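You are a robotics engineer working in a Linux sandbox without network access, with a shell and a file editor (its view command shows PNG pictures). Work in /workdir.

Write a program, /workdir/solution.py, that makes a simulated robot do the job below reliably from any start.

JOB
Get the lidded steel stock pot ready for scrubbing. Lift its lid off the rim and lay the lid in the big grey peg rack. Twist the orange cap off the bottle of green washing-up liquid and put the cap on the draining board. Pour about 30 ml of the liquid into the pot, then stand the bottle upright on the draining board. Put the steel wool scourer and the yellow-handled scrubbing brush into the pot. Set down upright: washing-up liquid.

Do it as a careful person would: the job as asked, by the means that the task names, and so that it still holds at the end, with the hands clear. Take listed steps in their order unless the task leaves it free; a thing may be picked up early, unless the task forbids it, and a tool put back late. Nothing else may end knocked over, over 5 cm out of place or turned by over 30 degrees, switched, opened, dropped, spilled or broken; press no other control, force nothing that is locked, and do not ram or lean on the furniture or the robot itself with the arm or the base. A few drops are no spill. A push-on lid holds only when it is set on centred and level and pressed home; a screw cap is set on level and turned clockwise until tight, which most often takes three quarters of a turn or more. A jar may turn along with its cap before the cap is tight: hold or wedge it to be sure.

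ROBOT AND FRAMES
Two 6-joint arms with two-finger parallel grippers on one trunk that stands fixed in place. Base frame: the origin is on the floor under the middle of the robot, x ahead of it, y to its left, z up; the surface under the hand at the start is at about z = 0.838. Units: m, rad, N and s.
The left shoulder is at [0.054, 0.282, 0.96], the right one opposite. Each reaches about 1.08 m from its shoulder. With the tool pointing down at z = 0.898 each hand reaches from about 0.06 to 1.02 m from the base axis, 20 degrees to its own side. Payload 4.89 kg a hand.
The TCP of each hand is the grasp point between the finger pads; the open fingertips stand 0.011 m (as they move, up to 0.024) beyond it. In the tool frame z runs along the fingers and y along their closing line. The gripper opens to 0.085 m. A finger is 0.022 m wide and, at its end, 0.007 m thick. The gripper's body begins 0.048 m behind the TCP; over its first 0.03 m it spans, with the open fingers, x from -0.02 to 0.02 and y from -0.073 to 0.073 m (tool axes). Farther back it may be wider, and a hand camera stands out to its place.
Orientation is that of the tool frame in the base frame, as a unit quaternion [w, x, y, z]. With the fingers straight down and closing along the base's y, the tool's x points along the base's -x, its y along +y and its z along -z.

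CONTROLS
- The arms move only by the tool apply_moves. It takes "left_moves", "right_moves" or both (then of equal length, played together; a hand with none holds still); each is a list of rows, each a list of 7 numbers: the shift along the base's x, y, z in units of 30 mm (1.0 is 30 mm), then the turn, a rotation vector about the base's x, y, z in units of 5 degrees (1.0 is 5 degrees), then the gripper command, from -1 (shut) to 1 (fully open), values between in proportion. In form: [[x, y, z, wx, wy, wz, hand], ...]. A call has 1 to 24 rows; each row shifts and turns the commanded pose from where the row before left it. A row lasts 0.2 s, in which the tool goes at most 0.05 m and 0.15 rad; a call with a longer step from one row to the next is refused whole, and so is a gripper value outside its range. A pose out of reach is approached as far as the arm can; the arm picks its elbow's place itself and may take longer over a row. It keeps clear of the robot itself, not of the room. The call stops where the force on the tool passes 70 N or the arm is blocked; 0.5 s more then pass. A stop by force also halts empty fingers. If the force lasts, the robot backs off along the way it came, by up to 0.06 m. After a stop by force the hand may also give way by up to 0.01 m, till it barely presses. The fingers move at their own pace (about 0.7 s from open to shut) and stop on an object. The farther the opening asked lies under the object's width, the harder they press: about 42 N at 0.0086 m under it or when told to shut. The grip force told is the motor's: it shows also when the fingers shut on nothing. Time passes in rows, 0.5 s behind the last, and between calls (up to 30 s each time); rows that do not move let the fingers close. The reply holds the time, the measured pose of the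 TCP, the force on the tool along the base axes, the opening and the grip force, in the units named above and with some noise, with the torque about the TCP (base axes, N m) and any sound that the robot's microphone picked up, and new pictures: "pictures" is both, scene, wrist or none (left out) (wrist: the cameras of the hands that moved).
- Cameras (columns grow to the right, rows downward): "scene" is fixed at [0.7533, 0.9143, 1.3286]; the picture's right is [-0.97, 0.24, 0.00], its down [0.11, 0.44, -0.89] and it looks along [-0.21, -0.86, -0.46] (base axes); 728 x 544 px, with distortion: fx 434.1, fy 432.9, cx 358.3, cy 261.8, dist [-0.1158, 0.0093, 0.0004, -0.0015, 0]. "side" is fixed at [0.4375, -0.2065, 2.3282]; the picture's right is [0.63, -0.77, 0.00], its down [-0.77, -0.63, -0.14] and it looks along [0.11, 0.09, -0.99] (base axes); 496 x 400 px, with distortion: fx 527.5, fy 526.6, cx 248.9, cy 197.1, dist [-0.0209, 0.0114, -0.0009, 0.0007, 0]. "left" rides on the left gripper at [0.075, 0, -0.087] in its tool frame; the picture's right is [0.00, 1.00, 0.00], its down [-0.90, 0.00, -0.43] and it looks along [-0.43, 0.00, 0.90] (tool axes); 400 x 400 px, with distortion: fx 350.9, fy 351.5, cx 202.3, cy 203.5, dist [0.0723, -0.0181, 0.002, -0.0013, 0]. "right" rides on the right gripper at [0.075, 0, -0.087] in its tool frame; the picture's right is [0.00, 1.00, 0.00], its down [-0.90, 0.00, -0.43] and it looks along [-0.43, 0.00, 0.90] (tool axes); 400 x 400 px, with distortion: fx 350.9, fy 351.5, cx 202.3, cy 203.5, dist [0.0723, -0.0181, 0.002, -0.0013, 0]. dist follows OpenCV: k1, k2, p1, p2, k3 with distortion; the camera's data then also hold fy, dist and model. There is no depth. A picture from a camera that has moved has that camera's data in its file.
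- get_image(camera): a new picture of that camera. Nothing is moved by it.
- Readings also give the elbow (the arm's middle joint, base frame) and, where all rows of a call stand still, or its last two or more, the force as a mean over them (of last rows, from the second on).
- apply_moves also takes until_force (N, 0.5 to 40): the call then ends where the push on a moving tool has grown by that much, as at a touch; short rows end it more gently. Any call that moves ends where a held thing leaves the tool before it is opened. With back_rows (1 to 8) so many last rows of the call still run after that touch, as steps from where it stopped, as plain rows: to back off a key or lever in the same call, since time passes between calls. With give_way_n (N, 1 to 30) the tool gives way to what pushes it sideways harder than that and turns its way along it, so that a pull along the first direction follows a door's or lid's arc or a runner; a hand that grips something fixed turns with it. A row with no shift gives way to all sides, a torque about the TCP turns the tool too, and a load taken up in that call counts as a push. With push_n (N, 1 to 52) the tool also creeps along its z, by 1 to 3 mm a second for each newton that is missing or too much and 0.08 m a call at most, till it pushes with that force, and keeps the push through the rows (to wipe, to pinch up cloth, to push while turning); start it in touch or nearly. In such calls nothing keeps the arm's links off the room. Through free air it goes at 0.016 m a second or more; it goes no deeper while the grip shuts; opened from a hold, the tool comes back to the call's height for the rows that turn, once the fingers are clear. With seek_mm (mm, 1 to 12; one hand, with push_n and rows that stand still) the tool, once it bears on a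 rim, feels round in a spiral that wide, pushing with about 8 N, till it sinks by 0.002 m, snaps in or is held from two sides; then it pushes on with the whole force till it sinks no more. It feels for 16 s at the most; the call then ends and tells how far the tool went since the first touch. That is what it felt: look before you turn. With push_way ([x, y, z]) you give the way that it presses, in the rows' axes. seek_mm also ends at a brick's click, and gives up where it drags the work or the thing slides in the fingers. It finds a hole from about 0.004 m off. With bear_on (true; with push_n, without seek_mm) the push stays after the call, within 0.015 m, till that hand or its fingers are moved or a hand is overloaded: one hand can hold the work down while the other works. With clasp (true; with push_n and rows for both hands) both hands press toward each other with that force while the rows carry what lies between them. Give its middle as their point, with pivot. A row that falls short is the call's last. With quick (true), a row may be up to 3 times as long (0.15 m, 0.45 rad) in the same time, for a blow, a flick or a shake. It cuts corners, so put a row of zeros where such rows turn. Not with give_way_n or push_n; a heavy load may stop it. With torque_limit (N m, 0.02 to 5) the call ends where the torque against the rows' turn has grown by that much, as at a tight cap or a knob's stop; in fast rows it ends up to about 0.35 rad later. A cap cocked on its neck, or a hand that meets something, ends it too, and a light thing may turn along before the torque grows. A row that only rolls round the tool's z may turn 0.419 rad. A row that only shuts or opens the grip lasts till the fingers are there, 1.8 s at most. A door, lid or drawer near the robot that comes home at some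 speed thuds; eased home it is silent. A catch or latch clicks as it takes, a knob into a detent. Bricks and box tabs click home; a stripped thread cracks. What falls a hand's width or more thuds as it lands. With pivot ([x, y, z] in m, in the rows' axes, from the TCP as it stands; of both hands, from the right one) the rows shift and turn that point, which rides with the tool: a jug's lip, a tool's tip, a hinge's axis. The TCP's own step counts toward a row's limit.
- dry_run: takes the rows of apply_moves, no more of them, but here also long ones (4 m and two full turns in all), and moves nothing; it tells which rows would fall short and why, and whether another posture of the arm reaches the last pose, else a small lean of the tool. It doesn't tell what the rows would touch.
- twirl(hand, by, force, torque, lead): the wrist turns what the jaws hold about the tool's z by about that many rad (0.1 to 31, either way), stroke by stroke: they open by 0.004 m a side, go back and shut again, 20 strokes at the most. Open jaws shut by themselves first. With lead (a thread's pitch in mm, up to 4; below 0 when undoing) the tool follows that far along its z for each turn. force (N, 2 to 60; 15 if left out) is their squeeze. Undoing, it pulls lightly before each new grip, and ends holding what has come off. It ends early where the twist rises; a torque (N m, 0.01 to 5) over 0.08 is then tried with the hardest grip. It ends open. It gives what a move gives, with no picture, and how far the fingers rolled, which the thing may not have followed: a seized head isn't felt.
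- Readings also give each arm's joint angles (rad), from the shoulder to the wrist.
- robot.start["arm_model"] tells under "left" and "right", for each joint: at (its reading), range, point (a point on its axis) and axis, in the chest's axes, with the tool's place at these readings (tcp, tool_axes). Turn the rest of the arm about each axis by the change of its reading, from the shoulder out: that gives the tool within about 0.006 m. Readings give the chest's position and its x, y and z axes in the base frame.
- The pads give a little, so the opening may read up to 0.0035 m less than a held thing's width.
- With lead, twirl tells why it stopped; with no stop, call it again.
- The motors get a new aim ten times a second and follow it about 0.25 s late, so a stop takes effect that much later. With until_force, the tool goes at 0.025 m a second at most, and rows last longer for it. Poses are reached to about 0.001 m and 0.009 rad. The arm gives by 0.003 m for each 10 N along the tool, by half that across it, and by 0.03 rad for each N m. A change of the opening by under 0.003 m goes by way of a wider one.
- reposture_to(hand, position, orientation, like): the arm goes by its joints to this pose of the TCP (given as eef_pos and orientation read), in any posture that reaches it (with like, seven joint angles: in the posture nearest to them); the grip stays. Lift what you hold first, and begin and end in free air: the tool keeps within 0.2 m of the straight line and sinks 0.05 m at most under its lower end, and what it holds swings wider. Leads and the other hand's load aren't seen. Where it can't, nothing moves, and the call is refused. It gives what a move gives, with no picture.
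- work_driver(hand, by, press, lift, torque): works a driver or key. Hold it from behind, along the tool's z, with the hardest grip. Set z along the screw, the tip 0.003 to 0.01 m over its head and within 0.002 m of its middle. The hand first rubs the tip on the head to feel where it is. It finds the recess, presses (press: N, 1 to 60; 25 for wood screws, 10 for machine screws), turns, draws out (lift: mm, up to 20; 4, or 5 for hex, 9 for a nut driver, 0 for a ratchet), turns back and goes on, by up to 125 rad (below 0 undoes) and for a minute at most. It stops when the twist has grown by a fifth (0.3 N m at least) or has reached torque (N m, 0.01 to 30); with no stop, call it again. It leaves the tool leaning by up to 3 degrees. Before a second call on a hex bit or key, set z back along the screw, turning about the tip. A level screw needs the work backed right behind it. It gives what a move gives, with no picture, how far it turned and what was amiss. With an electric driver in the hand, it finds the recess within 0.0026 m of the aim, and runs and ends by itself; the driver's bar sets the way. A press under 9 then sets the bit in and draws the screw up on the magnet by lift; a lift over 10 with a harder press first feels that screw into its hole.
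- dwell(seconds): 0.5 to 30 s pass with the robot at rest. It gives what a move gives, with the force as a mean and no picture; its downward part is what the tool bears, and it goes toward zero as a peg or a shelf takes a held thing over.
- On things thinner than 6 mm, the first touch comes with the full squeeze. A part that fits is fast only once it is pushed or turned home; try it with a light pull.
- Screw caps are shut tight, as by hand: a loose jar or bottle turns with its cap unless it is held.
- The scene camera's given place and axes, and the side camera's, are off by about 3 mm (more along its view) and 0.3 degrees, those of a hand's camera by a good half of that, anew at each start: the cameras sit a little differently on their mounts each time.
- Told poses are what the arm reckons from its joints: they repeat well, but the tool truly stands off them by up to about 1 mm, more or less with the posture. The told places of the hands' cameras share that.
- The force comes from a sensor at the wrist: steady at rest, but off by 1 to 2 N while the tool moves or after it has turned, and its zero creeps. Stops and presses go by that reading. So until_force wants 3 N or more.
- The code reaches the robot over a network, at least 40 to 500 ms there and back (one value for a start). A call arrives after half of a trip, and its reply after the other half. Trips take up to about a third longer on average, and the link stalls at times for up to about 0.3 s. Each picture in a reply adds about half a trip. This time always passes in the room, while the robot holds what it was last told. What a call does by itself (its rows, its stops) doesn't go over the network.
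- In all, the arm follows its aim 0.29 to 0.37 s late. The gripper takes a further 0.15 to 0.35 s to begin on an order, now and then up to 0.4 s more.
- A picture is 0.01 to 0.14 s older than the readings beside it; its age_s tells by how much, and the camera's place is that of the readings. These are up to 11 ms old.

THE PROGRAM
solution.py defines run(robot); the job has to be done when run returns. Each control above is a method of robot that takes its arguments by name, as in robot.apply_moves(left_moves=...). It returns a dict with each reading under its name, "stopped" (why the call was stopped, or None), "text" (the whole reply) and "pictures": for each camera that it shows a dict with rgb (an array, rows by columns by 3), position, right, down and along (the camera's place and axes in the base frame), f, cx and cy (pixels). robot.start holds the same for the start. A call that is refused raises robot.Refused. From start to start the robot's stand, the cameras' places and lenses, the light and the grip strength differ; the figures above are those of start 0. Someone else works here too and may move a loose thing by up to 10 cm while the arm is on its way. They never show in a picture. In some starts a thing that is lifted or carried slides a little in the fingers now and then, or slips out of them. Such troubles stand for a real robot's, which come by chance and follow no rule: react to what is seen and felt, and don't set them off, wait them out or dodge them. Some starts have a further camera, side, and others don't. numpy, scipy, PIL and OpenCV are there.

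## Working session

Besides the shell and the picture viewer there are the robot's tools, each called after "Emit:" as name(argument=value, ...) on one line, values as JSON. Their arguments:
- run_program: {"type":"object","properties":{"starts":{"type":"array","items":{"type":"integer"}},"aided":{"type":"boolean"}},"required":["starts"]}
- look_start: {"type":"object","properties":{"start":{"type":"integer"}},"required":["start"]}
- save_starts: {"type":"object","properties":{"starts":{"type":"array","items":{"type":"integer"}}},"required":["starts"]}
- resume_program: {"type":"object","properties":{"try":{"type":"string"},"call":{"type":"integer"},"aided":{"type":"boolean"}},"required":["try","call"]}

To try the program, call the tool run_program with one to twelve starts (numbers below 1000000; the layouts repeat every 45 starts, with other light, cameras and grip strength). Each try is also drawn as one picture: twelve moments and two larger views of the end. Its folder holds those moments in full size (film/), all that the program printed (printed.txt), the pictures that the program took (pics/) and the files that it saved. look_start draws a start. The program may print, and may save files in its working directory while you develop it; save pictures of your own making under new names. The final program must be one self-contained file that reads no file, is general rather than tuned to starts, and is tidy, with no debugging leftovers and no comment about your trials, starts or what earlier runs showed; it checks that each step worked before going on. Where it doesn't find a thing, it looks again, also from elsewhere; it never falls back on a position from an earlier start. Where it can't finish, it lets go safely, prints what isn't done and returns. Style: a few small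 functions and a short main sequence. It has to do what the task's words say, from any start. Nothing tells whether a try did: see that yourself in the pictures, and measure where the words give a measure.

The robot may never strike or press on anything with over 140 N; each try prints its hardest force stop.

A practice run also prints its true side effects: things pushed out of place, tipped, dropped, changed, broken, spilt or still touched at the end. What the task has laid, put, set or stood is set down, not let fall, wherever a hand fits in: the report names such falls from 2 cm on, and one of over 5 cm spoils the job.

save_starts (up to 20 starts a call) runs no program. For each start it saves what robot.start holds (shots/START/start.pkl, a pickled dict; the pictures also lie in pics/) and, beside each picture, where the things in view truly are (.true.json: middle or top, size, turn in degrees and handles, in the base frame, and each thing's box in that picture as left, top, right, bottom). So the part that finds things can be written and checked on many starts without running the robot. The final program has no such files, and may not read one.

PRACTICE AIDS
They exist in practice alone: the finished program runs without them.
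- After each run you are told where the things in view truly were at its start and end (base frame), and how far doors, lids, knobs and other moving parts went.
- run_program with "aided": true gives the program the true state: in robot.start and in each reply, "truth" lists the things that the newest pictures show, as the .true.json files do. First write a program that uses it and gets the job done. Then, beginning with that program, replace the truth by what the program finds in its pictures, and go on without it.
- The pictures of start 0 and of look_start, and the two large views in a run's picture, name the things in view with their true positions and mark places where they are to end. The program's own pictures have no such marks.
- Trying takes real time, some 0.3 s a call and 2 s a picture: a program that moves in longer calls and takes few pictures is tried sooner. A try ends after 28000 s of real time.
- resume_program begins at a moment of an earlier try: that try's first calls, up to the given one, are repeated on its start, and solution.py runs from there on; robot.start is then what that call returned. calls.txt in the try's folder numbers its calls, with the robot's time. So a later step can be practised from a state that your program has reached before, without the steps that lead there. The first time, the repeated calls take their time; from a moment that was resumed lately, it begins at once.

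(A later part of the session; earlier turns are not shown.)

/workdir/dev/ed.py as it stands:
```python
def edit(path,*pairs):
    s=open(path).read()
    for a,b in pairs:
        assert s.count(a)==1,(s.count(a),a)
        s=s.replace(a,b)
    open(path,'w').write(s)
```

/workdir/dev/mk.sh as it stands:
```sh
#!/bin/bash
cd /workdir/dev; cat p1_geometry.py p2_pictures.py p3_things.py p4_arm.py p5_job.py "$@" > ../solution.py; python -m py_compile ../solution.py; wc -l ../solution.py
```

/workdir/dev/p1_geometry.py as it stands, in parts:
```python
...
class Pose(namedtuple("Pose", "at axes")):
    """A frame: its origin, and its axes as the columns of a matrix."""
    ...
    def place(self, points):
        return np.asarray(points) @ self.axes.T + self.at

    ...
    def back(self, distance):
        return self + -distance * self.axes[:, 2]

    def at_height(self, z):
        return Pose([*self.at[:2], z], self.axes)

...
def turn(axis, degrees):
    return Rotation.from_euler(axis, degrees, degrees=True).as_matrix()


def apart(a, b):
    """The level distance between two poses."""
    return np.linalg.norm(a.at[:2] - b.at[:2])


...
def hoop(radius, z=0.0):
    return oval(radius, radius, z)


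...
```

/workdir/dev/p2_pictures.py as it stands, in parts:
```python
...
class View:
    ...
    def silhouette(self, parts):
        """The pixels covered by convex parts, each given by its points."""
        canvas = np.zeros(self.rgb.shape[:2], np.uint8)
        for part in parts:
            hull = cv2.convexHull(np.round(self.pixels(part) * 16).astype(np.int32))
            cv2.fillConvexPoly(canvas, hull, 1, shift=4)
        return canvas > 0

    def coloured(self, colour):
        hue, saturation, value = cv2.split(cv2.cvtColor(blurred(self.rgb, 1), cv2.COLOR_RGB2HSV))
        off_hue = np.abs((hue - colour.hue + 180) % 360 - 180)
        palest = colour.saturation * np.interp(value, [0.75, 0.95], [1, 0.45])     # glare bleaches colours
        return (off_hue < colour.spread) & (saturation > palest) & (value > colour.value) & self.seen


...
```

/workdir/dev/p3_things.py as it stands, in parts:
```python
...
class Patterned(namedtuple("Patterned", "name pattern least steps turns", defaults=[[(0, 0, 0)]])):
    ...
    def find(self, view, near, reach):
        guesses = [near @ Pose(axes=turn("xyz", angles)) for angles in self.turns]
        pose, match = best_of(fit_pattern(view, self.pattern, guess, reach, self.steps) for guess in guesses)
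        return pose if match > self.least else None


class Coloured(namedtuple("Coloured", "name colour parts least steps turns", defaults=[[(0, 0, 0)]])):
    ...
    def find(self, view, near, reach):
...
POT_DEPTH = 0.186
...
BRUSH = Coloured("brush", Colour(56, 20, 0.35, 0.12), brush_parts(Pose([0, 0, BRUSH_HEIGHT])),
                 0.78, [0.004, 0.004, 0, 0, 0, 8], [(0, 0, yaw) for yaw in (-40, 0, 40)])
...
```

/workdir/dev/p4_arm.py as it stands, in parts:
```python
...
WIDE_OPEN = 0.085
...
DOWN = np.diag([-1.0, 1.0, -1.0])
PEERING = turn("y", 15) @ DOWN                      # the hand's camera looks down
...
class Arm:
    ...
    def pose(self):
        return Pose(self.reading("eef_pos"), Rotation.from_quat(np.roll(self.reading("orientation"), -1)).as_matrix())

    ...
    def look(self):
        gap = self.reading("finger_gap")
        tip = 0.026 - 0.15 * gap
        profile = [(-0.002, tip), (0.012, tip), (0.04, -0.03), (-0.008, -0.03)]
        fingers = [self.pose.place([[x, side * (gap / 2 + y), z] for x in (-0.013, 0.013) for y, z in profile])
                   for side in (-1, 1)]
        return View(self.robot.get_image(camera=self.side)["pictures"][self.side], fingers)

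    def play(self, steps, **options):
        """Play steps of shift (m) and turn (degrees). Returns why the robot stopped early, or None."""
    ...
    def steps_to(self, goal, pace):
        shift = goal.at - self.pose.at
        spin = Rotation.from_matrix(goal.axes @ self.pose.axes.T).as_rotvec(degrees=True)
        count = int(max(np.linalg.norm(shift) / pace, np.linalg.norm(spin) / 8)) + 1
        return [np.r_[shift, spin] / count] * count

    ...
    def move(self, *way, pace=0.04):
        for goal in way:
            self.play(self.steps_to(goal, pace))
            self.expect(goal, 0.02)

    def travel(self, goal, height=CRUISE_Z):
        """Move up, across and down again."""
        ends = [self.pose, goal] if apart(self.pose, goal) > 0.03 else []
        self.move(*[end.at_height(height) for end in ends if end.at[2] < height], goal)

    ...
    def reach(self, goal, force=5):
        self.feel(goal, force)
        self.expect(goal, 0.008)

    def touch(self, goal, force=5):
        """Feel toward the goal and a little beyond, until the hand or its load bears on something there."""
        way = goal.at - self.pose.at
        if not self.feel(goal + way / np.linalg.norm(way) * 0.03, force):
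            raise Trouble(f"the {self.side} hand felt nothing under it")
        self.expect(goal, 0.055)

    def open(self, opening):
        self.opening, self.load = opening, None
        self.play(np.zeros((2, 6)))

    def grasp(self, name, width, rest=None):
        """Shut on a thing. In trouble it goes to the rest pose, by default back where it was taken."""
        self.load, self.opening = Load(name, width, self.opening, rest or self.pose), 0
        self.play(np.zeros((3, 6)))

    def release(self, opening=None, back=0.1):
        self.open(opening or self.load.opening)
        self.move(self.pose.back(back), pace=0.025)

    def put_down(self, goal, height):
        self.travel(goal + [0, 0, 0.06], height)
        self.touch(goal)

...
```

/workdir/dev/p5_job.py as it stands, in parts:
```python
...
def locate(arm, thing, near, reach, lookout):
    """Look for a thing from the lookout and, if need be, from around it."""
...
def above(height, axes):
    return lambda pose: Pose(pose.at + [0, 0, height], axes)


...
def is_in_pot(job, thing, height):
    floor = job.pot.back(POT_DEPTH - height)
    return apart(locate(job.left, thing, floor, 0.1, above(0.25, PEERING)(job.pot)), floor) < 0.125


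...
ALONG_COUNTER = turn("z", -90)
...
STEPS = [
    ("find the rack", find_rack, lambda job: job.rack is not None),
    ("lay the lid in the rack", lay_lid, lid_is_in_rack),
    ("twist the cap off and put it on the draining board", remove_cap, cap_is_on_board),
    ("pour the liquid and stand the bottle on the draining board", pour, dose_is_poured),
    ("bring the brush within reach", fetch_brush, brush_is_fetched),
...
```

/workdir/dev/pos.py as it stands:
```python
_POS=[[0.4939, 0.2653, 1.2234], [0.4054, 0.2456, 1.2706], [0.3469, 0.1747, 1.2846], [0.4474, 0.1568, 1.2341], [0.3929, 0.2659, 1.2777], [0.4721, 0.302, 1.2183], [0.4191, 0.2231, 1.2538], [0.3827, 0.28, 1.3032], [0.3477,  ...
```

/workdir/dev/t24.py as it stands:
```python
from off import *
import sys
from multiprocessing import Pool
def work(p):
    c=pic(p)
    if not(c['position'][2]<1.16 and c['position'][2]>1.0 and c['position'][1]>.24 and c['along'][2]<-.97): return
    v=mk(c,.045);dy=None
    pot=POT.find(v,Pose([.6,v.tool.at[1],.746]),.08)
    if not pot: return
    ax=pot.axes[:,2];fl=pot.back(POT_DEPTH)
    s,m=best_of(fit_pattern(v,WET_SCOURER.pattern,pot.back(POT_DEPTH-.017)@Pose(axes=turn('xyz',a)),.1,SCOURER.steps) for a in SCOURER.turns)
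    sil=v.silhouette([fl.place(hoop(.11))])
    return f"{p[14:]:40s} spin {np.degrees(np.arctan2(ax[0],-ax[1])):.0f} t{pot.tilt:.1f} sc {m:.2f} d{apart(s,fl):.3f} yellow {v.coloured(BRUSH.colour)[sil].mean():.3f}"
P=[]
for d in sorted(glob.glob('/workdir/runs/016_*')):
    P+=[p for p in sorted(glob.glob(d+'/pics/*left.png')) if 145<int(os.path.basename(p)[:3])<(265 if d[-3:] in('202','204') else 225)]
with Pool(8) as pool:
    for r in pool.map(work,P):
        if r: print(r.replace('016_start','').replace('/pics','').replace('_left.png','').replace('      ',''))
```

View /tmp/sheet.png

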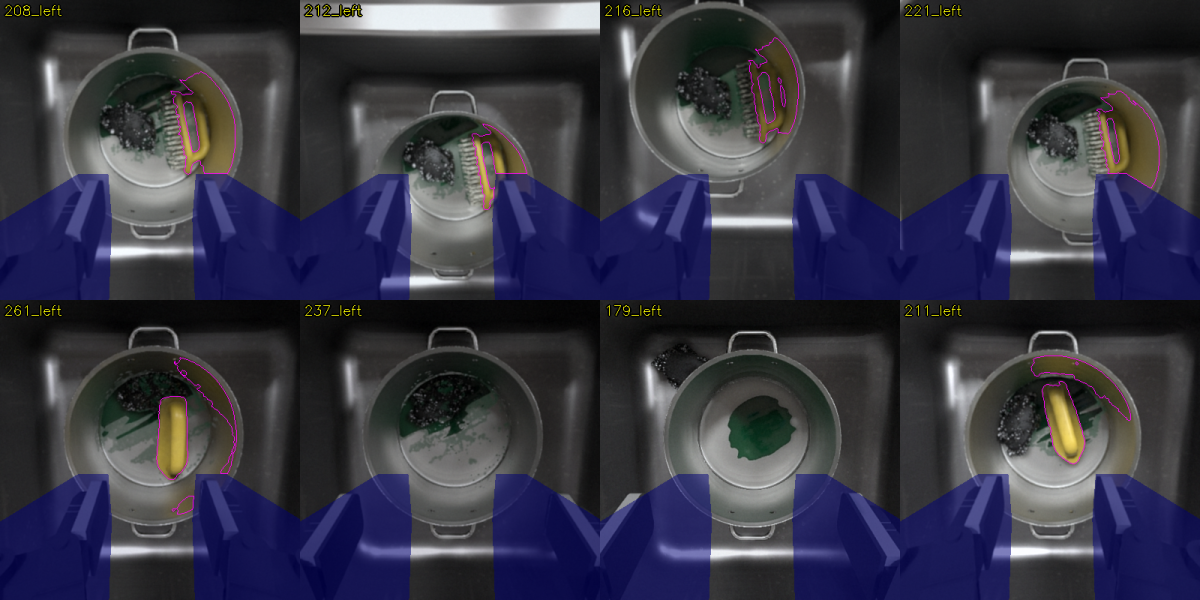

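```bash
cd /workdir/dev && python3 - <<'E'
from ed import edit
edit('p5_job.py',('''    floor = job.pot.back(POT_DEPTH - height)
    return apart(locate(job.left, thing, floor, 0.1, above(0.25, PEERING)(job.pot)), floor) < 0.125''','''    job.left.travel(above(0.25, PEERING)(job.pot))
    view = job.left.look()
    view.seen &= view.silhouette([job.pot.place(hoop(0.12, -POT_DEPTH))])   # only the floor: the wall mirrors
    return thing.find(view, job.pot.back(POT_DEPTH - height), 0.1) is not None'''))
edit('t24.py',("    s,m=best_of","    v.seen&=v.silhouette([pot.place(hoop(.12,-POT_DEPTH))]);b=[int(BRUSH._replace(least=l).find(v,fl,.1) is not None) for l in(.35,.25)]\n    s,m=best_of"),
("""f"{p[14:]:40s} spin {np.degrees(np.arctan2(ax[0],-ax[1])):.0f} t{pot.tilt:.1f} sc {m:.2f} d{apart(s,fl):.3f} yellow {v.coloured(BRUSH.colour)[sil].mean():.3f}\"""","""f"{p[14:]} {m:.2f} {b[0]}{b[1]}\""""),(".replace('      ',''))",".replace('      ',''),end=' | ')"))
E
OMP_NUM_THREADS=1 python3 t24.py
```

```text
200/153 0.24 00 | 200/184 0.59 00 | 200/186 0.61 00 | 200/212 0.63 11 | 201/150 0.18 00 | 201/181 0.67 00 | 201/183 0.68 00 | 201/209 0.68 11 | 202/151 0.18 00 | 202/182 0.48 00 | 202/186 0.64 00 | 202/209 0.56 00 | 202/212 0.62 00 | 202/235 0.59 00 | 202/237 0.62 00 | 202/261 0.67 11 | 203/150 0.24 00 | 203/176 0.23 00 | 203/180 0.23 00 | 203/185 0.24 00 | 203/189 0.23 00 | 203/200 0.26 00 | 203/223 0.21 00 | 204/183 0.21 00 | 204/214 0.64 00 | 204/216 0.67 00 | 204/241 0.56 11 | 205/149 0.16 00 | 205/180 0.56 00 | 205/182 0.71 00 | 205/208 0.58 11 | 205/216 0.71 11 | 205/221 0.68 11 | 206/152 0.25 00 | 206/183 0.63 00 | 206/185 0.62 00 | 206/211 0.64 11 | 207/150 0.19 00 | 207/181 0.60 00 | 207/183 0.62 00 | 207/209 0.68 11 | 208/151 0.20 00 | 208/182 0.76 00 | 208/184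 0.75 00 | 208/210 0.69 11 | 209/149 0.18 00 | 209/180 0.74 00 | 209/182 0.66 00 | 209/208 0.67 11 | 210/149 0.21 00 | 210/179 0.20 00 | 210/183 0.24 00 | 210/188 0.26 00 | 210/192 0.19 00 | 210/203 0.19 00 | 210/216 0.27 00 | 211/150 0.22 00 | 211/181 0.64 00 | 211/183 0.57 00 | 211/209 0.79 11 | 
```

```bash
cd /workdir/dev && cat > e10.py <<'E'

_LAST={}
_truth0=_truth
def _truth(r):
    for t in r.get('truth',[]): _LAST[t['name']]=t
    _truth0(r)
def T(n='steel wool scourer'):
    t=_LAST[n];return Pose(t['centre'],turn('z',t['yaw']))
_CASE={0:None,3:(.06,-.035,0),6:(-.07,-.035,15),9:(0,.015,60),1:(.03,.035,-30),2:(-.03,-.02,28),4:(-.02,.16,20),5:(-.08,.15,-40),7:(.03,.27,70),12:(0,.12,0)}
def _disturb(job):
    c=_CASE[_N];left=job.left
    if not c: return
    s=T();over=Pose(s.at,DOWN).at_height(.99)
    left.open(WIDE_OPEN);left.travel(over+[0,.1,0],1.13);left.move(over)
    if c[2] or c[1]>.1:
        g=Pose(s.at+[0,.005,.004],DOWN);left.move(g.back(.05));left.reach(g);left.grasp('s',.065)
        left.move(over);R=turn('z',c[2] if c[2]<30 else c[2]-180)@DOWN
        if c[1]>.1:
            left.move(Pose(over.at+[c[0],c[1],0],R));left.open(WIDE_OPEN);left.move(over+[0,.1,0]);left.look();return
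        left.move(Pose(over.at+[0,.015,0],R));left.put_down(Pose(g.at+[0,.01,0],R),.99);left.release(back=.1)
    left.open(0);top=Pose(T().at+[0,0,.035],ALONG_COUNTER@DOWN);left.move(top.back(.06));left.touch(top)
    x,y=np.degrees(np.arctan2(c[:2],.25))
    left.play(left.steps_to(Pose(s.at+[c[0],c[1],.014],turn('xy',[y,-x])@ALONG_COUNTER@DOWN).back(.024),.006),push_n=6)
    left.move(left.pose.back(.08),over+[0,.1,0]);left.look()
_run3=_run
def _run(robot):
    global _N
    _N=[i for i in range(20) if np.allclose(_POS[i],robot.start['left_eef_pos'],atol=3e-4)][0]
    STEPS[2:4]=[('d',_disturb,lambda j:True)]
    if _N not in(0,1,2): del STEPS[5],STEPS[3]
    _run3(robot)
E
./mk.sh wrap.py pos.py e10.py
```

```text
904 ../solution.py
```

Emit:
run_program(starts=[0,1,2,3,4,5,6,7,9,12], aided=true)

```text
start 0: the program ran to its end; ended at 235 s after 121 calls; force stops 0; side effects: none; picture: runs/019_start0/film.png
truly, at the start (base frame, m): stock pot lid middle [0.596, 0.313, 0.768], turned -90.0 degrees; grey peg rack top [0.634, -0.316, 0.852], turned -90.0 degrees; washing-up liquid middle [0.63, 0.01, 0.96], turned -90.0 degrees; stock pot middle [0.604, 0.317, 0.65], turned 0.0 degrees; draining board top [0.64, -0.25, 0.84], turned -90.0 degrees; steel wool scourer middle [0.8, 0.01, 0.854], turned 0.0 degrees; scrubbing brush middle [0.76, -0.417, 0.967], turned -90.0 degrees; lid middle [0.63, 0.01, 1.071], turned -90.0 degrees
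truly, at the end (base frame, m): stock pot lid middle [0.608, -0.209, 0.955], turned -90.0 degrees; grey peg rack top [0.634, -0.316, 0.852], turned -90.0 degrees; washing-up liquid middle [0.63, 0.01, 0.96], turned -90.0 degrees; stock pot middle [0.604, 0.317, 0.65], turned 0.0 degrees; draining board top [0.64, -0.25, 0.84], turned -90.0 degrees; steel wool scourer middle [0.575, 0.282, 0.571], turned -74.0 degrees; stock pot top [0.609, 0.319, 0.559], turned 0.0 degrees; scrubbing brush middle [0.64, 0.318, 0.603], turned -64.0 degrees; lid middle [0.63, 0.01, 1.071], turned -90.0 degrees; swing spout middle [0.927, 0.408, 1.15], turned to 0.0 degrees (shut 0.0, open 125.0); spout tap lever middle [0.978, 0.509, 1.037], turned to 0.0 degrees (shut 0.0, open 100.0); soap button middle [0.966, 0.406, 1.203], slid to -0.0 (shut 0.0, open 0.012); cold tap lever middle [0.967, 0.517, 0.91], turned to 100.0 degrees (shut 0.0, open 100.0); worn yellow sponge middle [0.982, 0.126, 0.862]
truly, parts that move: swing spout turns from 0 (shut) to 125 (open) degrees: 0 at the start, 0 to 0 on the way, 0 at the end; soap button slides from 0 (shut) to 12 (open) mm: -0 at the start, -0 to -0 on the way, -0 at the end; spout tap lever turns from 0 (shut) to 100 (open) degrees: 0 at the start, 0 to 0 on the way, 0 at the end; cold tap lever turns from 0 (shut) to 100 (open) degrees: 100 at the start, 100 to 100 on the way, 100 at the end; sink lamp switch turns from -5 (shut) to 5 (open) degrees: 5 at the start, 5 to 5 on the way, 5 at the end
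The pot is ready for scrubbing.

start 1: the program ran to its end; ended at 304 s after 138 calls; force stops 0; side effects: none; picture: runs/019_start1/film.png
truly, at the start (base frame, m): stock pot lid middle [0.596, 0.413, 0.768], turned -90.0 degrees; grey peg rack top [0.634, -0.216, 0.852], turned -90.0 degrees; washing-up liquid middle [0.63, 0.11, 0.96], turned -90.0 degrees; stock pot middle [0.604, 0.417, 0.65], turned 0.0 degrees; draining board top [0.64, -0.15, 0.84], turned -90.0 degrees; steel wool scourer middle [0.8, 0.11, 0.854], turned 0.0 degrees; scrubbing brush middle [0.76, -0.317, 0.967], turned -90.0 degrees; lid middle [0.63, 0.11, 1.071], turned -90.0 degrees; grey peg rack middle [0.634, -0.216, 0.891], turned -90.0 degrees
truly, at the end (base frame, m): stock pot lid middle [0.606, -0.106, 0.955], turned -90.0 degrees; grey peg rack top [0.634, -0.216, 0.852], turned -90.0 degrees; washing-up liquid middle [0.63, 0.11, 0.96], turned -90.0 degrees; stock pot middle [0.604, 0.417, 0.65], turned 0.0 degrees; draining board top [0.64, -0.15, 0.84], turned -90.0 degrees; steel wool scourer middle [0.567, 0.393, 0.571], turned -76.0 degrees; stock pot top [0.609, 0.419, 0.559], turned 0.0 degrees; scrubbing brush middle [0.64, 0.417, 0.603], turned -64.0 degrees; lid middle [0.63, 0.11, 1.071], turned -90.0 degrees; swing spout middle [0.927, 0.508, 1.15], turned to 0.0 degrees (shut 0.0, open 125.0); spout tap lever middle [0.978, 0.609, 1.037], turned to 0.0 degrees (shut 0.0, open 100.0); cold tap lever middle [0.967, 0.617, 0.91], turned to 100.0 degrees (shut 0.0, open 100.0); soap button middle [0.966, 0.506, 1.203], slid to -0.0 (shut 0.0, open 0.012)
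truly, parts that move: swing spout turns from 0 (shut) to 125 (open) degrees: 0 at the start, 0 to 0 on the way, 0 at the end; soap button slides from 0 (shut) to 12 (open) mm: -0 at the start, -0 to -0 on the way, -0 at the end; spout tap lever turns from 0 (shut) to 100 (open) degrees: 0 at the start, 0 to 0 on the way, 0 at the end; cold tap lever turns from 0 (shut) to 100 (open) degrees: 100 at the start, 100 to 100 on the way, 100 at the end; sink lamp switch turns from -5 (shut) to 5 (open) degrees: 5 at the start, 5 to 5 on the way, 5 at the end; soap dispenser lid turns from 0 (shut) to 80 (open) degrees: -0 at the start, -0 to -0 on the way, -0 at the end
The pot is ready for scrubbing.

start 2: the program ran to its end; ended at 281 s after 140 calls; force stops 0; side effects: none; picture: runs/019_start2/film.png
truly, at the start (base frame, m): stock pot lid middle [0.596, 0.363, 0.768], turned -90.0 degrees; grey peg rack top [0.634, -0.266, 0.852], turned -90.0 degrees; washing-up liquid middle [0.63, 0.06, 0.96], turned -90.0 degrees; stock pot middle [0.604, 0.367, 0.65], turned 0.0 degrees; draining board top [0.64, -0.2, 0.84], turned -90.0 degrees; steel wool scourer middle [0.8, 0.06, 0.854], turned 0.0 degrees; scrubbing brush middle [0.76, -0.367, 0.967], turned -90.0 degrees; lid middle [0.63, 0.06, 1.071], turned -90.0 degrees
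truly, at the end (base frame, m): stock pot lid middle [0.608, -0.164, 0.955], turned -90.0 degrees; grey peg rack top [0.634, -0.266, 0.852], turned -90.0 degrees; washing-up liquid middle [0.63, 0.06, 0.96], turned -90.0 degrees; stock pot middle [0.604, 0.368, 0.65], turned 0.0 degrees; draining board top [0.64, -0.2, 0.84], turned -90.0 degrees; steel wool scourer middle [0.572, 0.333, 0.571], turned -49.0 degrees; stock pot top [0.609, 0.369, 0.559], turned 0.0 degrees; scrubbing brush middle [0.64, 0.372, 0.603], turned -54.0 degrees; lid middle [0.63, 0.06, 1.071], turned -90.0 degrees; swing spout middle [0.927, 0.458, 1.15], turned to 0.0 degrees (shut 0.0, open 125.0); soap button middle [0.966, 0.456, 1.203], slid to -0.0 (shut 0.0, open 0.012); spout tap lever middle [0.978, 0.559, 1.037], turned to 0.0 degrees (shut 0.0, open 100.0); cold tap lever middle [0.967, 0.567, 0.91], turned to 100.0 degrees (shut 0.0, open 100.0)
truly, parts that move: swing spout turns from 0 (shut) to 125 (open) degrees: 0 at the start, 0 to 0 on the way, 0 at the end; soap button slides from 0 (shut) to 12 (open) mm: -0 at the start, -0 to -0 on the way, -0 at the end; spout tap lever turns from 0 (shut) to 100 (open) degrees: 0 at the start, 0 to 0 on the way, 0 at the end; cold tap lever turns from 0 (shut) to 100 (open) degrees: 100 at the start, 100 to 100 on the way, 100 at the end; sink lamp switch turns from -5 (shut) to 5 (open) degrees: 5 at the start, 5 to 5 on the way, 5 at the end; soap dispenser lid turns from 0 (shut) to 80 (open) degrees: -0 at the start, -0 to -0 on the way, -0 at the end
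The pot is ready for scrubbing.

start 3: the program ran to its end; ended at 180 s after 76 calls; force stops 0; side effects: none; picture: runs/019_start3/film.png
truly, at the start (base frame, m): stock pot lid middle [0.596, 0.313, 0.768], turned -90.0 degrees; grey peg rack top [0.634, -0.316, 0.852], turned -90.0 degrees; washing-up liquid middle [0.63, 0.01, 0.96], turned -90.0 degrees; stock pot middle [0.604, 0.317, 0.65], turned 0.0 degrees; draining board top [0.64, -0.25, 0.84], turned -90.0 degrees; steel wool scourer middle [0.8, 0.01, 0.854], turned 0.0 degrees; scrubbing brush middle [0.76, -0.417, 0.967], turned -90.0 degrees; lid middle [0.63, 0.01, 1.071], turned -90.0 degrees
truly, at the end (base frame, m): stock pot lid middle [0.608, -0.205, 0.955], turned -90.0 degrees; grey peg rack top [0.634, -0.316, 0.852], turned -90.0 degrees; washing-up liquid middle [0.63, 0.01, 0.96], turned -90.0 degrees; stock pot middle [0.604, 0.317, 0.65], turned 0.0 degrees; draining board top [0.64, -0.25, 0.84], turned -90.0 degrees; steel wool scourer middle [0.573, 0.277, 0.571], turned -57.0 degrees; stock pot top [0.609, 0.32, 0.559], turned 0.0 degrees; scrubbing brush middle [0.76, -0.417, 0.967], turned -90.0 degrees; lid middle [0.63, 0.01, 1.071], turned -90.0 degrees; swing spout middle [0.927, 0.408, 1.15], turned to 0.0 degrees (shut 0.0, open 125.0); spout tap lever middle [0.978, 0.509, 1.037], turned to 0.0 degrees (shut 0.0, open 100.0); cold tap lever middle [0.967, 0.517, 0.91], turned to 100.0 degrees (shut 0.0, open 100.0); soap button middle [0.966, 0.406, 1.203], slid to -0.0 (shut 0.0, open 0.012)
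truly, parts that move: swing spout turns from 0 (shut) to 125 (open) degrees: 0 at the start, 0 to 0 on the way, 0 at the end; dishwasher drain key slides from 0 (shut) to 2 (open) mm: -0 at the start, -0 to -0 on the way, -0 at the end; dishwasher cycle key slides from 0 (shut) to 2 (open) mm: -0 at the start, -0 to -0 on the way, -0 at the end; soap button slides from 0 (shut) to 12 (open) mm: -0 at the start, -0 to -0 on the way, -0 at the end; spout tap lever turns from 0 (shut) to 100 (open) degrees: 0 at the start, 0 to 0 on the way, 0 at the end; cold tap lever turns from 0 (shut) to 100 (open) degrees: 100 at the start, 100 to 100 on the way, 100 at the end; dishwasher power key slides from 0 (shut) to 2 (open) mm: -0 at the start, -0 to -0 on the way, -0 at the end; sink lamp switch turns from -5 (shut) to 5 (open) degrees: 5 at the start, 5 to 5 on the way, 5 at the end
The pot is ready for scrubbing.

start 4: the program ran to its end; ended at 178 s after 90 calls; force stops 0; side effects: none; picture: runs/019_start4/film.png
truly, at the start (base frame, m): stock pot lid middle [0.596, 0.413, 0.768], turned -90.0 degrees; grey peg rack top [0.634, -0.216, 0.852], turned -90.0 degrees; washing-up liquid middle [0.63, 0.11, 0.96], turned -90.0 degrees; stock pot middle [0.604, 0.417, 0.65], turned 0.0 degrees; draining board top [0.64, -0.15, 0.84], turned -90.0 degrees; steel wool scourer middle [0.8, 0.11, 0.854], turned 0.0 degrees; scrubbing brush middle [0.76, -0.317, 0.967], turned -90.0 degrees; lid middle [0.63, 0.11, 1.071], turned -90.0 degrees
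truly, at the end (base frame, m): stock pot lid middle [0.613, -0.113, 0.955], turned -90.0 degrees; grey peg rack top [0.634, -0.216, 0.852], turned -90.0 degrees; washing-up liquid middle [0.63, 0.11, 0.96], turned -90.0 degrees; stock pot middle [0.604, 0.417, 0.65], turned 0.0 degrees; draining board top [0.64, -0.15, 0.84], turned -90.0 degrees; steel wool scourer middle [0.569, 0.385, 0.571], turned -56.0 degrees; stock pot top [0.609, 0.419, 0.559], turned 0.0 degrees; scrubbing brush middle [0.76, -0.317, 0.967], turned -90.0 degrees; lid middle [0.63, 0.11, 1.071], turned -90.0 degrees; swing spout middle [0.927, 0.508, 1.15], turned to 0.0 degrees (shut 0.0, open 125.0); spout tap lever middle [0.978, 0.609, 1.037], turned to 0.0 degrees (shut 0.0, open 100.0); cold tap lever middle [0.967, 0.617, 0.91], turned to 100.0 degrees (shut 0.0, open 100.0); soap button middle [0.966, 0.506, 1.203], slid to -0.0 (shut 0.0, open 0.012); worn yellow sponge middle [0.982, 0.226, 0.862]
truly, parts that move: swing spout turns from 0 (shut) to 125 (open) degrees: 0 at the start, 0 to 0 on the way, 0 at the end; soap button slides from 0 (shut) to 12 (open) mm: -0 at the start, -0 to -0 on the way, -0 at the end; spout tap lever turns from 0 (shut) to 100 (open) degrees: 0 at the start, 0 to 0 on the way, 0 at the end; cold tap lever turns from 0 (shut) to 100 (open) degrees: 100 at the start, 100 to 100 on the way, 100 at the end; sink lamp switch turns from -5 (shut) to 5 (open) degrees: 5 at the start, 5 to 5 on the way, 5 at the end; soap dispenser lid turns from 0 (shut) to 80 (open) degrees: -0 at the start, -0 to -0 on the way, -0 at the end
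Trouble: the s is not in the fingers
The pot is ready for scrubbing.

start 5: the program ran to its end; ended at 504 s after 245 calls; force stops 6, the hardest at 93 N; side effects: spout was changed; picture: runs/019_start5/film.png
truly, at the start (base frame, m): stock pot lid middle [0.596, 0.363, 0.768], turned -90.0 degrees; grey peg rack top [0.634, -0.266, 0.852], turned -90.0 degrees; washing-up liquid middle [0.63, 0.06, 0.96], turned -90.0 degrees; stock pot middle [0.604, 0.367, 0.65], turned 0.0 degrees; draining board top [0.64, -0.2, 0.84], turned -90.0 degrees; steel wool scourer middle [0.8, 0.06, 0.854], turned 0.0 degrees; scrubbing brush middle [0.76, -0.367, 0.967], turned -90.0 degrees; lid middle [0.63, 0.06, 1.071], turned -90.0 degrees
truly, at the end (base frame, m): stock pot lid middle [0.608, -0.162, 0.955], turned -90.0 degrees; grey peg rack top [0.634, -0.266, 0.852], turned -90.0 degrees; washing-up liquid middle [0.63, 0.06, 0.96], turned -90.0 degrees; stock pot middle [0.604, 0.367, 0.65], turned 0.0 degrees; draining board top [0.64, -0.2, 0.84], turned -90.0 degrees; steel wool scourer middle [0.855, 0.285, 0.564], turned 86.0 degrees; stock pot top [0.609, 0.369, 0.559], turned 0.0 degrees; scrubbing brush middle [0.76, -0.367, 0.967], turned -90.0 degrees; lid middle [0.63, 0.06, 1.071], turned -90.0 degrees; swing spout middle [0.899, 0.469, 1.15], turned to 9.9 degrees (shut 0.0, open 125.0); spout tap lever middle [0.978, 0.559, 1.037], turned to 0.0 degrees (shut 0.0, open 100.0); soap button middle [0.966, 0.456, 1.203], slid to -0.0 (shut 0.0, open 0.012); cold tap lever middle [0.967, 0.567, 0.91], turned to 100.0 degrees (shut 0.0, open 100.0); worn yellow sponge middle [0.982, 0.176, 0.862]
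truly, parts that move: swing spout turns from 0 (shut) to 125 (open) degrees: 0 at the start, 0 to 23.7 on the way, 9.9 at the end; soap button slides from 0 (shut) to 12 (open) mm: -0 at the start, -0 to -0 on the way, -0 at the end; spout tap lever turns from 0 (shut) to 100 (open) degrees: 0 at the start, 0 to 0 on the way, 0 at the end; cold tap lever turns from 0 (shut) to 100 (open) degrees: 100 at the start, 100 to 100 on the way, 100 at the end; sink lamp switch turns from -5 (shut) to 5 (open) degrees: 5 at the start, 5 to 5 on the way, 5 at the end; soap dispenser lid turns from 0 (shut) to 80 (open) degrees: -0 at the start, -0 to -0 on the way, -0 at the end
Trouble: the scourer is not to be seen
Trouble: the left hand fell short: stopped in row 3 (left hand): the force on the tool changed by as much as was asked; the commanded pose now lies on the row's line, as far along as the tool got
Trouble: the left hand fell short: stopped in row 11 (left hand): the force on the tool passed its limit at 80 N (the readings are from after the stop); the commanded pose is now the measured one
Trouble: the scourer is not to be seen
Trouble: the left hand fell short: stopped in row 3 (left hand): the force on the tool passed its limit at 75 N (the readings are from after the stop); the commanded pose is now the measured one
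Trouble: the scourer is not to be seen
Trouble: the left hand fell short: stopped in row 3 (left hand): the force on the tool passed its limit at 87 N (the readings are from after the stop); the commanded pose is now the measured one
Trouble: the scourer is not to be seen
Trouble: the left hand fell short: stopped in row 3 (left hand): the force on the tool passed its limit at 83 N (the readings are from after the stop); the commanded pose is now the measured one
Trouble: the scourer is not to be seen
Trouble: the left hand fell short: stopped in row 3 (left hand): the force on the tool passed its limit at 93 N (the readings are from after the stop); the commanded pose is now the measured one
Trouble: the scourer is not to be seen
Trouble: the left hand fell short: stopped in row 3 (left hand): the force on the tool passed its limit at 77 N (the readings are from after the stop); the commanded pose is now the measured one
Not done: put the scourer into the pot

start 6: the program ran to its end; ended at 172 s after 87 calls; force stops 0; side effects: none; picture: runs/019_start6/film.png
truly, at the start (base frame, m): stock pot lid middle [0.596, 0.313, 0.768], turned -90.0 degrees; grey peg rack top [0.634, -0.316, 0.852], turned -90.0 degrees; washing-up liquid middle [0.63, 0.01, 0.96], turned -90.0 degrees; stock pot middle [0.604, 0.317, 0.65], turned 0.0 degrees; draining board top [0.64, -0.25, 0.84], turned -90.0 degrees; steel wool scourer middle [0.8, 0.01, 0.854], turned 0.0 degrees; scrubbing brush middle [0.76, -0.417, 0.967], turned -90.0 degrees; lid middle [0.63, 0.01, 1.071], turned -90.0 degrees
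truly, at the end (base frame, m): stock pot lid middle [0.603, -0.21, 0.955], turned -90.0 degrees; washing-up liquid middle [0.63, 0.01, 0.96], turned -90.0 degrees; stock pot middle [0.604, 0.317, 0.65], turned 0.0 degrees; draining board top [0.64, -0.25, 0.84], turned -90.0 degrees; steel wool scourer middle [0.579, 0.286, 0.571], turned -67.0 degrees; stock pot top [0.609, 0.319, 0.559], turned 0.0 degrees; scrubbing brush middle [0.76, -0.417, 0.967], turned -90.0 degrees; lid middle [0.63, 0.01, 1.071], turned -90.0 degrees; swing spout middle [0.927, 0.408, 1.15], turned to 0.0 degrees (shut 0.0, open 125.0); spout tap lever middle [0.978, 0.509, 1.037], turned to 0.0 degrees (shut 0.0, open 100.0); cold tap lever middle [0.967, 0.517, 0.91], turned to 100.0 degrees (shut 0.0, open 100.0); soap button middle [0.966, 0.406, 1.203], slid to -0.0 (shut 0.0, open 0.012); worn yellow sponge middle [0.982, 0.126, 0.862]
truly, parts that move: swing spout turns from 0 (shut) to 125 (open) degrees: 0 at the start, 0 to 0 on the way, 0 at the end; soap button slides from 0 (shut) to 12 (open) mm: -0 at the start, -0 to -0 on the way, -0 at the end; spout tap lever turns from 0 (shut) to 100 (open) degrees: 0 at the start, 0 to 0 on the way, 0 at the end; cold tap lever turns from 0 (shut) to 100 (open) degrees: 100 at the start, 100 to 100 on the way, 100 at the end; sink lamp switch turns from -5 (shut) to 5 (open) degrees: 5 at the start, 5 to 5 on the way, 5 at the end; soap dispenser lid turns from 0 (shut) to 80 (open) degrees: -0 at the start, -0 to -0 on the way, -0 at the end
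The pot is ready for scrubbing.

start 7: the program ran to its end; ended at 600 s after 290 calls; force stops 1, the hardest at 70 N; side effects: none; picture: runs/019_start7/film.png
truly, at the start (base frame, m): stock pot lid middle [0.596, 0.413, 0.768], turned -90.0 degrees; grey peg rack top [0.634, -0.216, 0.852], turned -90.0 degrees; washing-up liquid middle [0.63, 0.11, 0.96], turned -90.0 degrees; stock pot middle [0.604, 0.417, 0.65], turned 0.0 degrees; draining board top [0.64, -0.15, 0.84], turned -90.0 degrees; steel wool scourer middle [0.8, 0.11, 0.854], turned 0.0 degrees; scrubbing brush middle [0.76, -0.317, 0.967], turned -90.0 degrees; lid middle [0.63, 0.11, 1.071], turned -90.0 degrees
truly, at the end (base frame, m): stock pot lid middle [0.611, -0.114, 0.955], turned -90.0 degrees; grey peg rack top [0.634, -0.216, 0.852], turned -90.0 degrees; washing-up liquid middle [0.63, 0.11, 0.96], turned -90.0 degrees; stock pot middle [0.605, 0.414, 0.65], turned 3.0 degrees; draining board top [0.64, -0.15, 0.84], turned -90.0 degrees; steel wool scourer middle [0.814, 0.304, 0.562], turned -107.0 degrees; stock pot top [0.61, 0.417, 0.559], turned 3.0 degrees; scrubbing brush middle [0.76, -0.317, 0.967], turned -90.0 degrees; lid middle [0.63, 0.11, 1.071], turned -90.0 degrees; swing spout middle [0.927, 0.508, 1.15], turned to 0.0 degrees (shut 0.0, open 125.0); spout tap lever middle [0.978, 0.609, 1.037], turned to 0.0 degrees (shut 0.0, open 100.0); soap button middle [0.966, 0.506, 1.203], slid to -0.0 (shut 0.0, open 0.012); cold tap lever middle [0.967, 0.617, 0.91], turned to 100.0 degrees (shut 0.0, open 100.0); worn yellow sponge middle [0.982, 0.226, 0.862]
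truly, parts that move: swing spout turns from 0 (shut) to 125 (open) degrees: 0 at the start, 0 to 0 on the way, 0 at the end; soap button slides from 0 (shut) to 12 (open) mm: -0 at the start, -0 to -0 on the way, -0 at the end; spout tap lever turns from 0 (shut) to 100 (open) degrees: 0 at the start, 0 to 0 on the way, 0 at the end; cold tap lever turns from 0 (shut) to 100 (open) degrees: 100 at the start, 100 to 100 on the way, 100 at the end; sink lamp switch turns from -5 (shut) to 5 (open) degrees: 5 at the start, 5 to 5 on the way, 5 at the end; soap dispenser lid turns from 0 (shut) to 80 (open) degrees: -0 at the start, -0 to -0 on the way, -0 at the end
Trouble: the scourer is not to be seen
Trouble: the left hand fell short: stopped in row 11 (left hand): the force on the tool changed by as much as was asked; the commanded pose now lies on the row's line, as far along as the tool got
Trouble: the scourer is not to be seen
Trouble: the scourer is not in the fingers
Trouble: the scourer is not to be seen
Trouble: the left hand fell short: stopped in row 10 (left hand): the force on the tool changed by as much as was asked; the commanded pose now lies on the row's line, as far along as the tool got
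Trouble: the scourer is not to be seen
Trouble: the left hand fell short: stopped in row 20 (left hand): the arm was blocked (forearm on something outside); the commanded pose is now the measured one
Trouble: the scourer is not to be seen
Trouble: the left hand fell short: stopped in row 9 (left hand): the force on the tool changed by as much as was asked; the commanded pose now lies on the row's line, as far along as the tool got
Trouble: the scourer is not to be seen
Trouble: the left hand fell short: stopped in row 11 (left hand): the force on the tool changed by as much as was asked; the commanded pose now lies on the row's line, as far along as the tool got
Not done: put the scourer into the pot

start 9: the program ran to its end; ended at 262 s after 158 calls; force stops 0; side effects: none; picture: runs/019_start9/film.png
truly, at the start (base frame, m): stock pot lid middle [0.596, 0.313, 0.768], turned -90.0 degrees; grey peg rack top [0.634, -0.316, 0.852], turned -90.0 degrees; washing-up liquid middle [0.63, 0.01, 0.96], turned -90.0 degrees; stock pot middle [0.604, 0.317, 0.65], turned 0.0 degrees; draining board top [0.64, -0.25, 0.84], turned -90.0 degrees; steel wool scourer middle [0.8, 0.01, 0.854], turned 0.0 degrees; scrubbing brush middle [0.76, -0.417, 0.967], turned -90.0 degrees; lid middle [0.63, 0.01, 1.071], turned -90.0 degrees
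truly, at the end (base frame, m): stock pot lid middle [0.611, -0.215, 0.955], turned -90.0 degrees; grey peg rack top [0.634, -0.316, 0.852], turned -90.0 degrees; washing-up liquid middle [0.63, 0.01, 0.96], turned -90.0 degrees; stock pot middle [0.604, 0.317, 0.65], turned 0.0 degrees; draining board top [0.64, -0.25, 0.84], turned -90.0 degrees; steel wool scourer middle [0.8, 0.026, 0.854], turned -119.0 degrees; stock pot top [0.609, 0.32, 0.559], turned 0.0 degrees; scrubbing brush middle [0.76, -0.417, 0.967], turned -90.0 degrees; lid middle [0.63, 0.01, 1.071], turned -90.0 degrees; swing spout middle [0.927, 0.408, 1.15], turned to 0.0 degrees (shut 0.0, open 125.0)
truly, parts that move: swing spout turns from 0 (shut) to 125 (open) degrees: 0 at the start, 0 to 0 on the way, 0 at the end; soap button slides from 0 (shut) to 12 (open) mm: -0 at the start, -0 to -0 on the way, -0 at the end; spout tap lever turns from 0 (shut) to 100 (open) degrees: 0 at the start, 0 to 0 on the way, 0 at the end; cold tap lever turns from 0 (shut) to 100 (open) degrees: 100 at the start, 100 to 100 on the way, 100 at the end; sink lamp switch turns from -5 (shut) to 5 (open) degrees: 5 at the start, 5 to 5 on the way, 5 at the end; soap dispenser lid turns from 0 (shut) to 80 (open) degrees: -0 at the start, -0 to -0 on the way, -0 at the end
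Trouble: the left hand fell short: stopped in row 10 (left hand): the force on the tool changed by as much as was asked; the commanded pose now lies on the row's line, as far along as the tool got
Trouble: the left hand fell short: out of reach
Trouble: the left hand fell short: out of reach
Trouble: the left hand fell short: out of reach
Trouble: the left hand fell short: out of reach
Trouble: the left hand fell short: out of reach
Trouble: the left hand fell short: out of reach
Trouble: the left hand fell short: stopped in row 10 (left hand): the force on the tool changed by as much as was asked; the commanded pose now lies on the row's line, as far along as the tool got
Trouble: the left hand fell short: out of reach
Trouble: the left hand fell short: out of reach
Trouble: the left hand fell short: out of reach
Trouble: the left hand fell short: out of reach
Trouble: the left hand fell short: out of reach
Trouble: the left hand fell short: out of reach
Trouble: the left hand fell short: stopped in row 9 (left hand): the force on the tool changed by as much as was asked; the commanded pose now lies on the row's line, as far along as the tool got
Trouble: the left hand fell short: out of reach
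Trouble: the left hand fell short: out of reach
Trouble: the left hand fell short: out of reach
Trouble: the left hand fell short: out of reach
Trouble: the left hand fell short: out of reach
Trouble: the left hand fell short: out of reach
Not done: put the scourer into the pot

start 12: the program ran to its end; ended at 561 s after 266 calls; force stops 0; side effects: steel wool was dropped, not set down; steel wool scourer was let fall 41 cm into its place; picture: runs/019_start12/film.png
truly, at the start (base frame, m): stock pot lid middle [0.596, 0.313, 0.768], turned -90.0 degrees; grey peg rack top [0.634, -0.316, 0.852], turned -90.0 degrees; washing-up liquid middle [0.63, 0.01, 0.96], turned -90.0 degrees; stock pot middle [0.604, 0.317, 0.65], turned 0.0 degrees; draining board top [0.64, -0.25, 0.84], turned -90.0 degrees; steel wool scourer middle [0.8, 0.01, 0.854], turned 0.0 degrees; scrubbing brush middle [0.76, -0.417, 0.967], turned -90.0 degrees; lid middle [0.63, 0.01, 1.071], turned -90.0 degrees
truly, at the end (base frame, m): stock pot lid middle [0.608, -0.206, 0.955], turned -90.0 degrees; washing-up liquid middle [0.63, 0.01, 0.96], turned -90.0 degrees; stock pot middle [0.604, 0.313, 0.65], turned 4.0 degrees; draining board top [0.64, -0.25, 0.84], turned -90.0 degrees; steel wool scourer middle [0.8, 0.201, 0.562], turned -7.0 degrees; stock pot top [0.608, 0.316, 0.559], turned 4.0 degrees; scrubbing brush middle [0.76, -0.417, 0.967], turned -90.0 degrees; lid middle [0.63, 0.01, 1.071], turned -90.0 degrees; swing spout middle [0.927, 0.408, 1.15], turned to 0.0 degrees (shut 0.0, open 125.0); spout tap lever middle [0.978, 0.509, 1.037], turned to 0.0 degrees (shut 0.0, open 100.0); soap button middle [0.966, 0.406, 1.203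], slid to -0.0 (shut 0.0, open 0.012); cold tap lever middle [0.967, 0.517, 0.91], turned to 100.0 degrees (shut 0.0, open 100.0)
truly, parts that move: swing spout turns from 0 (shut) to 125 (open) degrees: 0 at the start, 0 to 0 on the way, 0 at the end; soap button slides from 0 (shut) to 12 (open) mm: -0 at the start, -0 to -0 on the way, -0 at the end; spout tap lever turns from 0 (shut) to 100 (open) degrees: 0 at the start, 0 to 0 on the way, 0 at the end; cold tap lever turns from 0 (shut) to 100 (open) degrees: 100 at the start, 100 to 100 on the way, 100 at the end; sink lamp switch turns from -5 (shut) to 5 (open) degrees: 5 at the start, 5 to 5 on the way, 5 at the end; soap dispenser lid turns from 0 (shut) to 80 (open) degrees: -0 at the start, -0 to -0 on the way, -0 at the end
Trouble: the scourer is not to be seen
Trouble: the left hand fell short: stopped in row 20 (left hand): the arm was blocked (forearm on something outside); the commanded pose is now the measured one
Trouble: the scourer is not to be seen
Trouble: the left hand fell short: stopped in row 20 (left hand): the arm was blocked (forearm on something outside); the commanded pose is now the measured one
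Trouble: the scourer is not to be seen
Trouble: the left hand fell short: stopped in row 20 (left hand): the arm was blocked (forearm on something outside); the commanded pose is now the measured one
Trouble: the scourer is not to be seen
Trouble: the left hand fell short: stopped in row 10 (left hand): the force on the tool changed by as much as was asked; the commanded pose now lies on the row's line, as far along as the tool got
Trouble: the scourer is not to be seen
Trouble: the left hand fell short: stopped in row 20 (left hand): the arm was blocked (forearm on something outside); the commanded pose is now the measured one
Trouble: the scourer is not to be seen
Trouble: the left hand fell short: stopped in row 20 (left hand): the arm was blocked (forearm on something outside); the commanded pose is now the measured one
Not done: put the scourer into the pot
```

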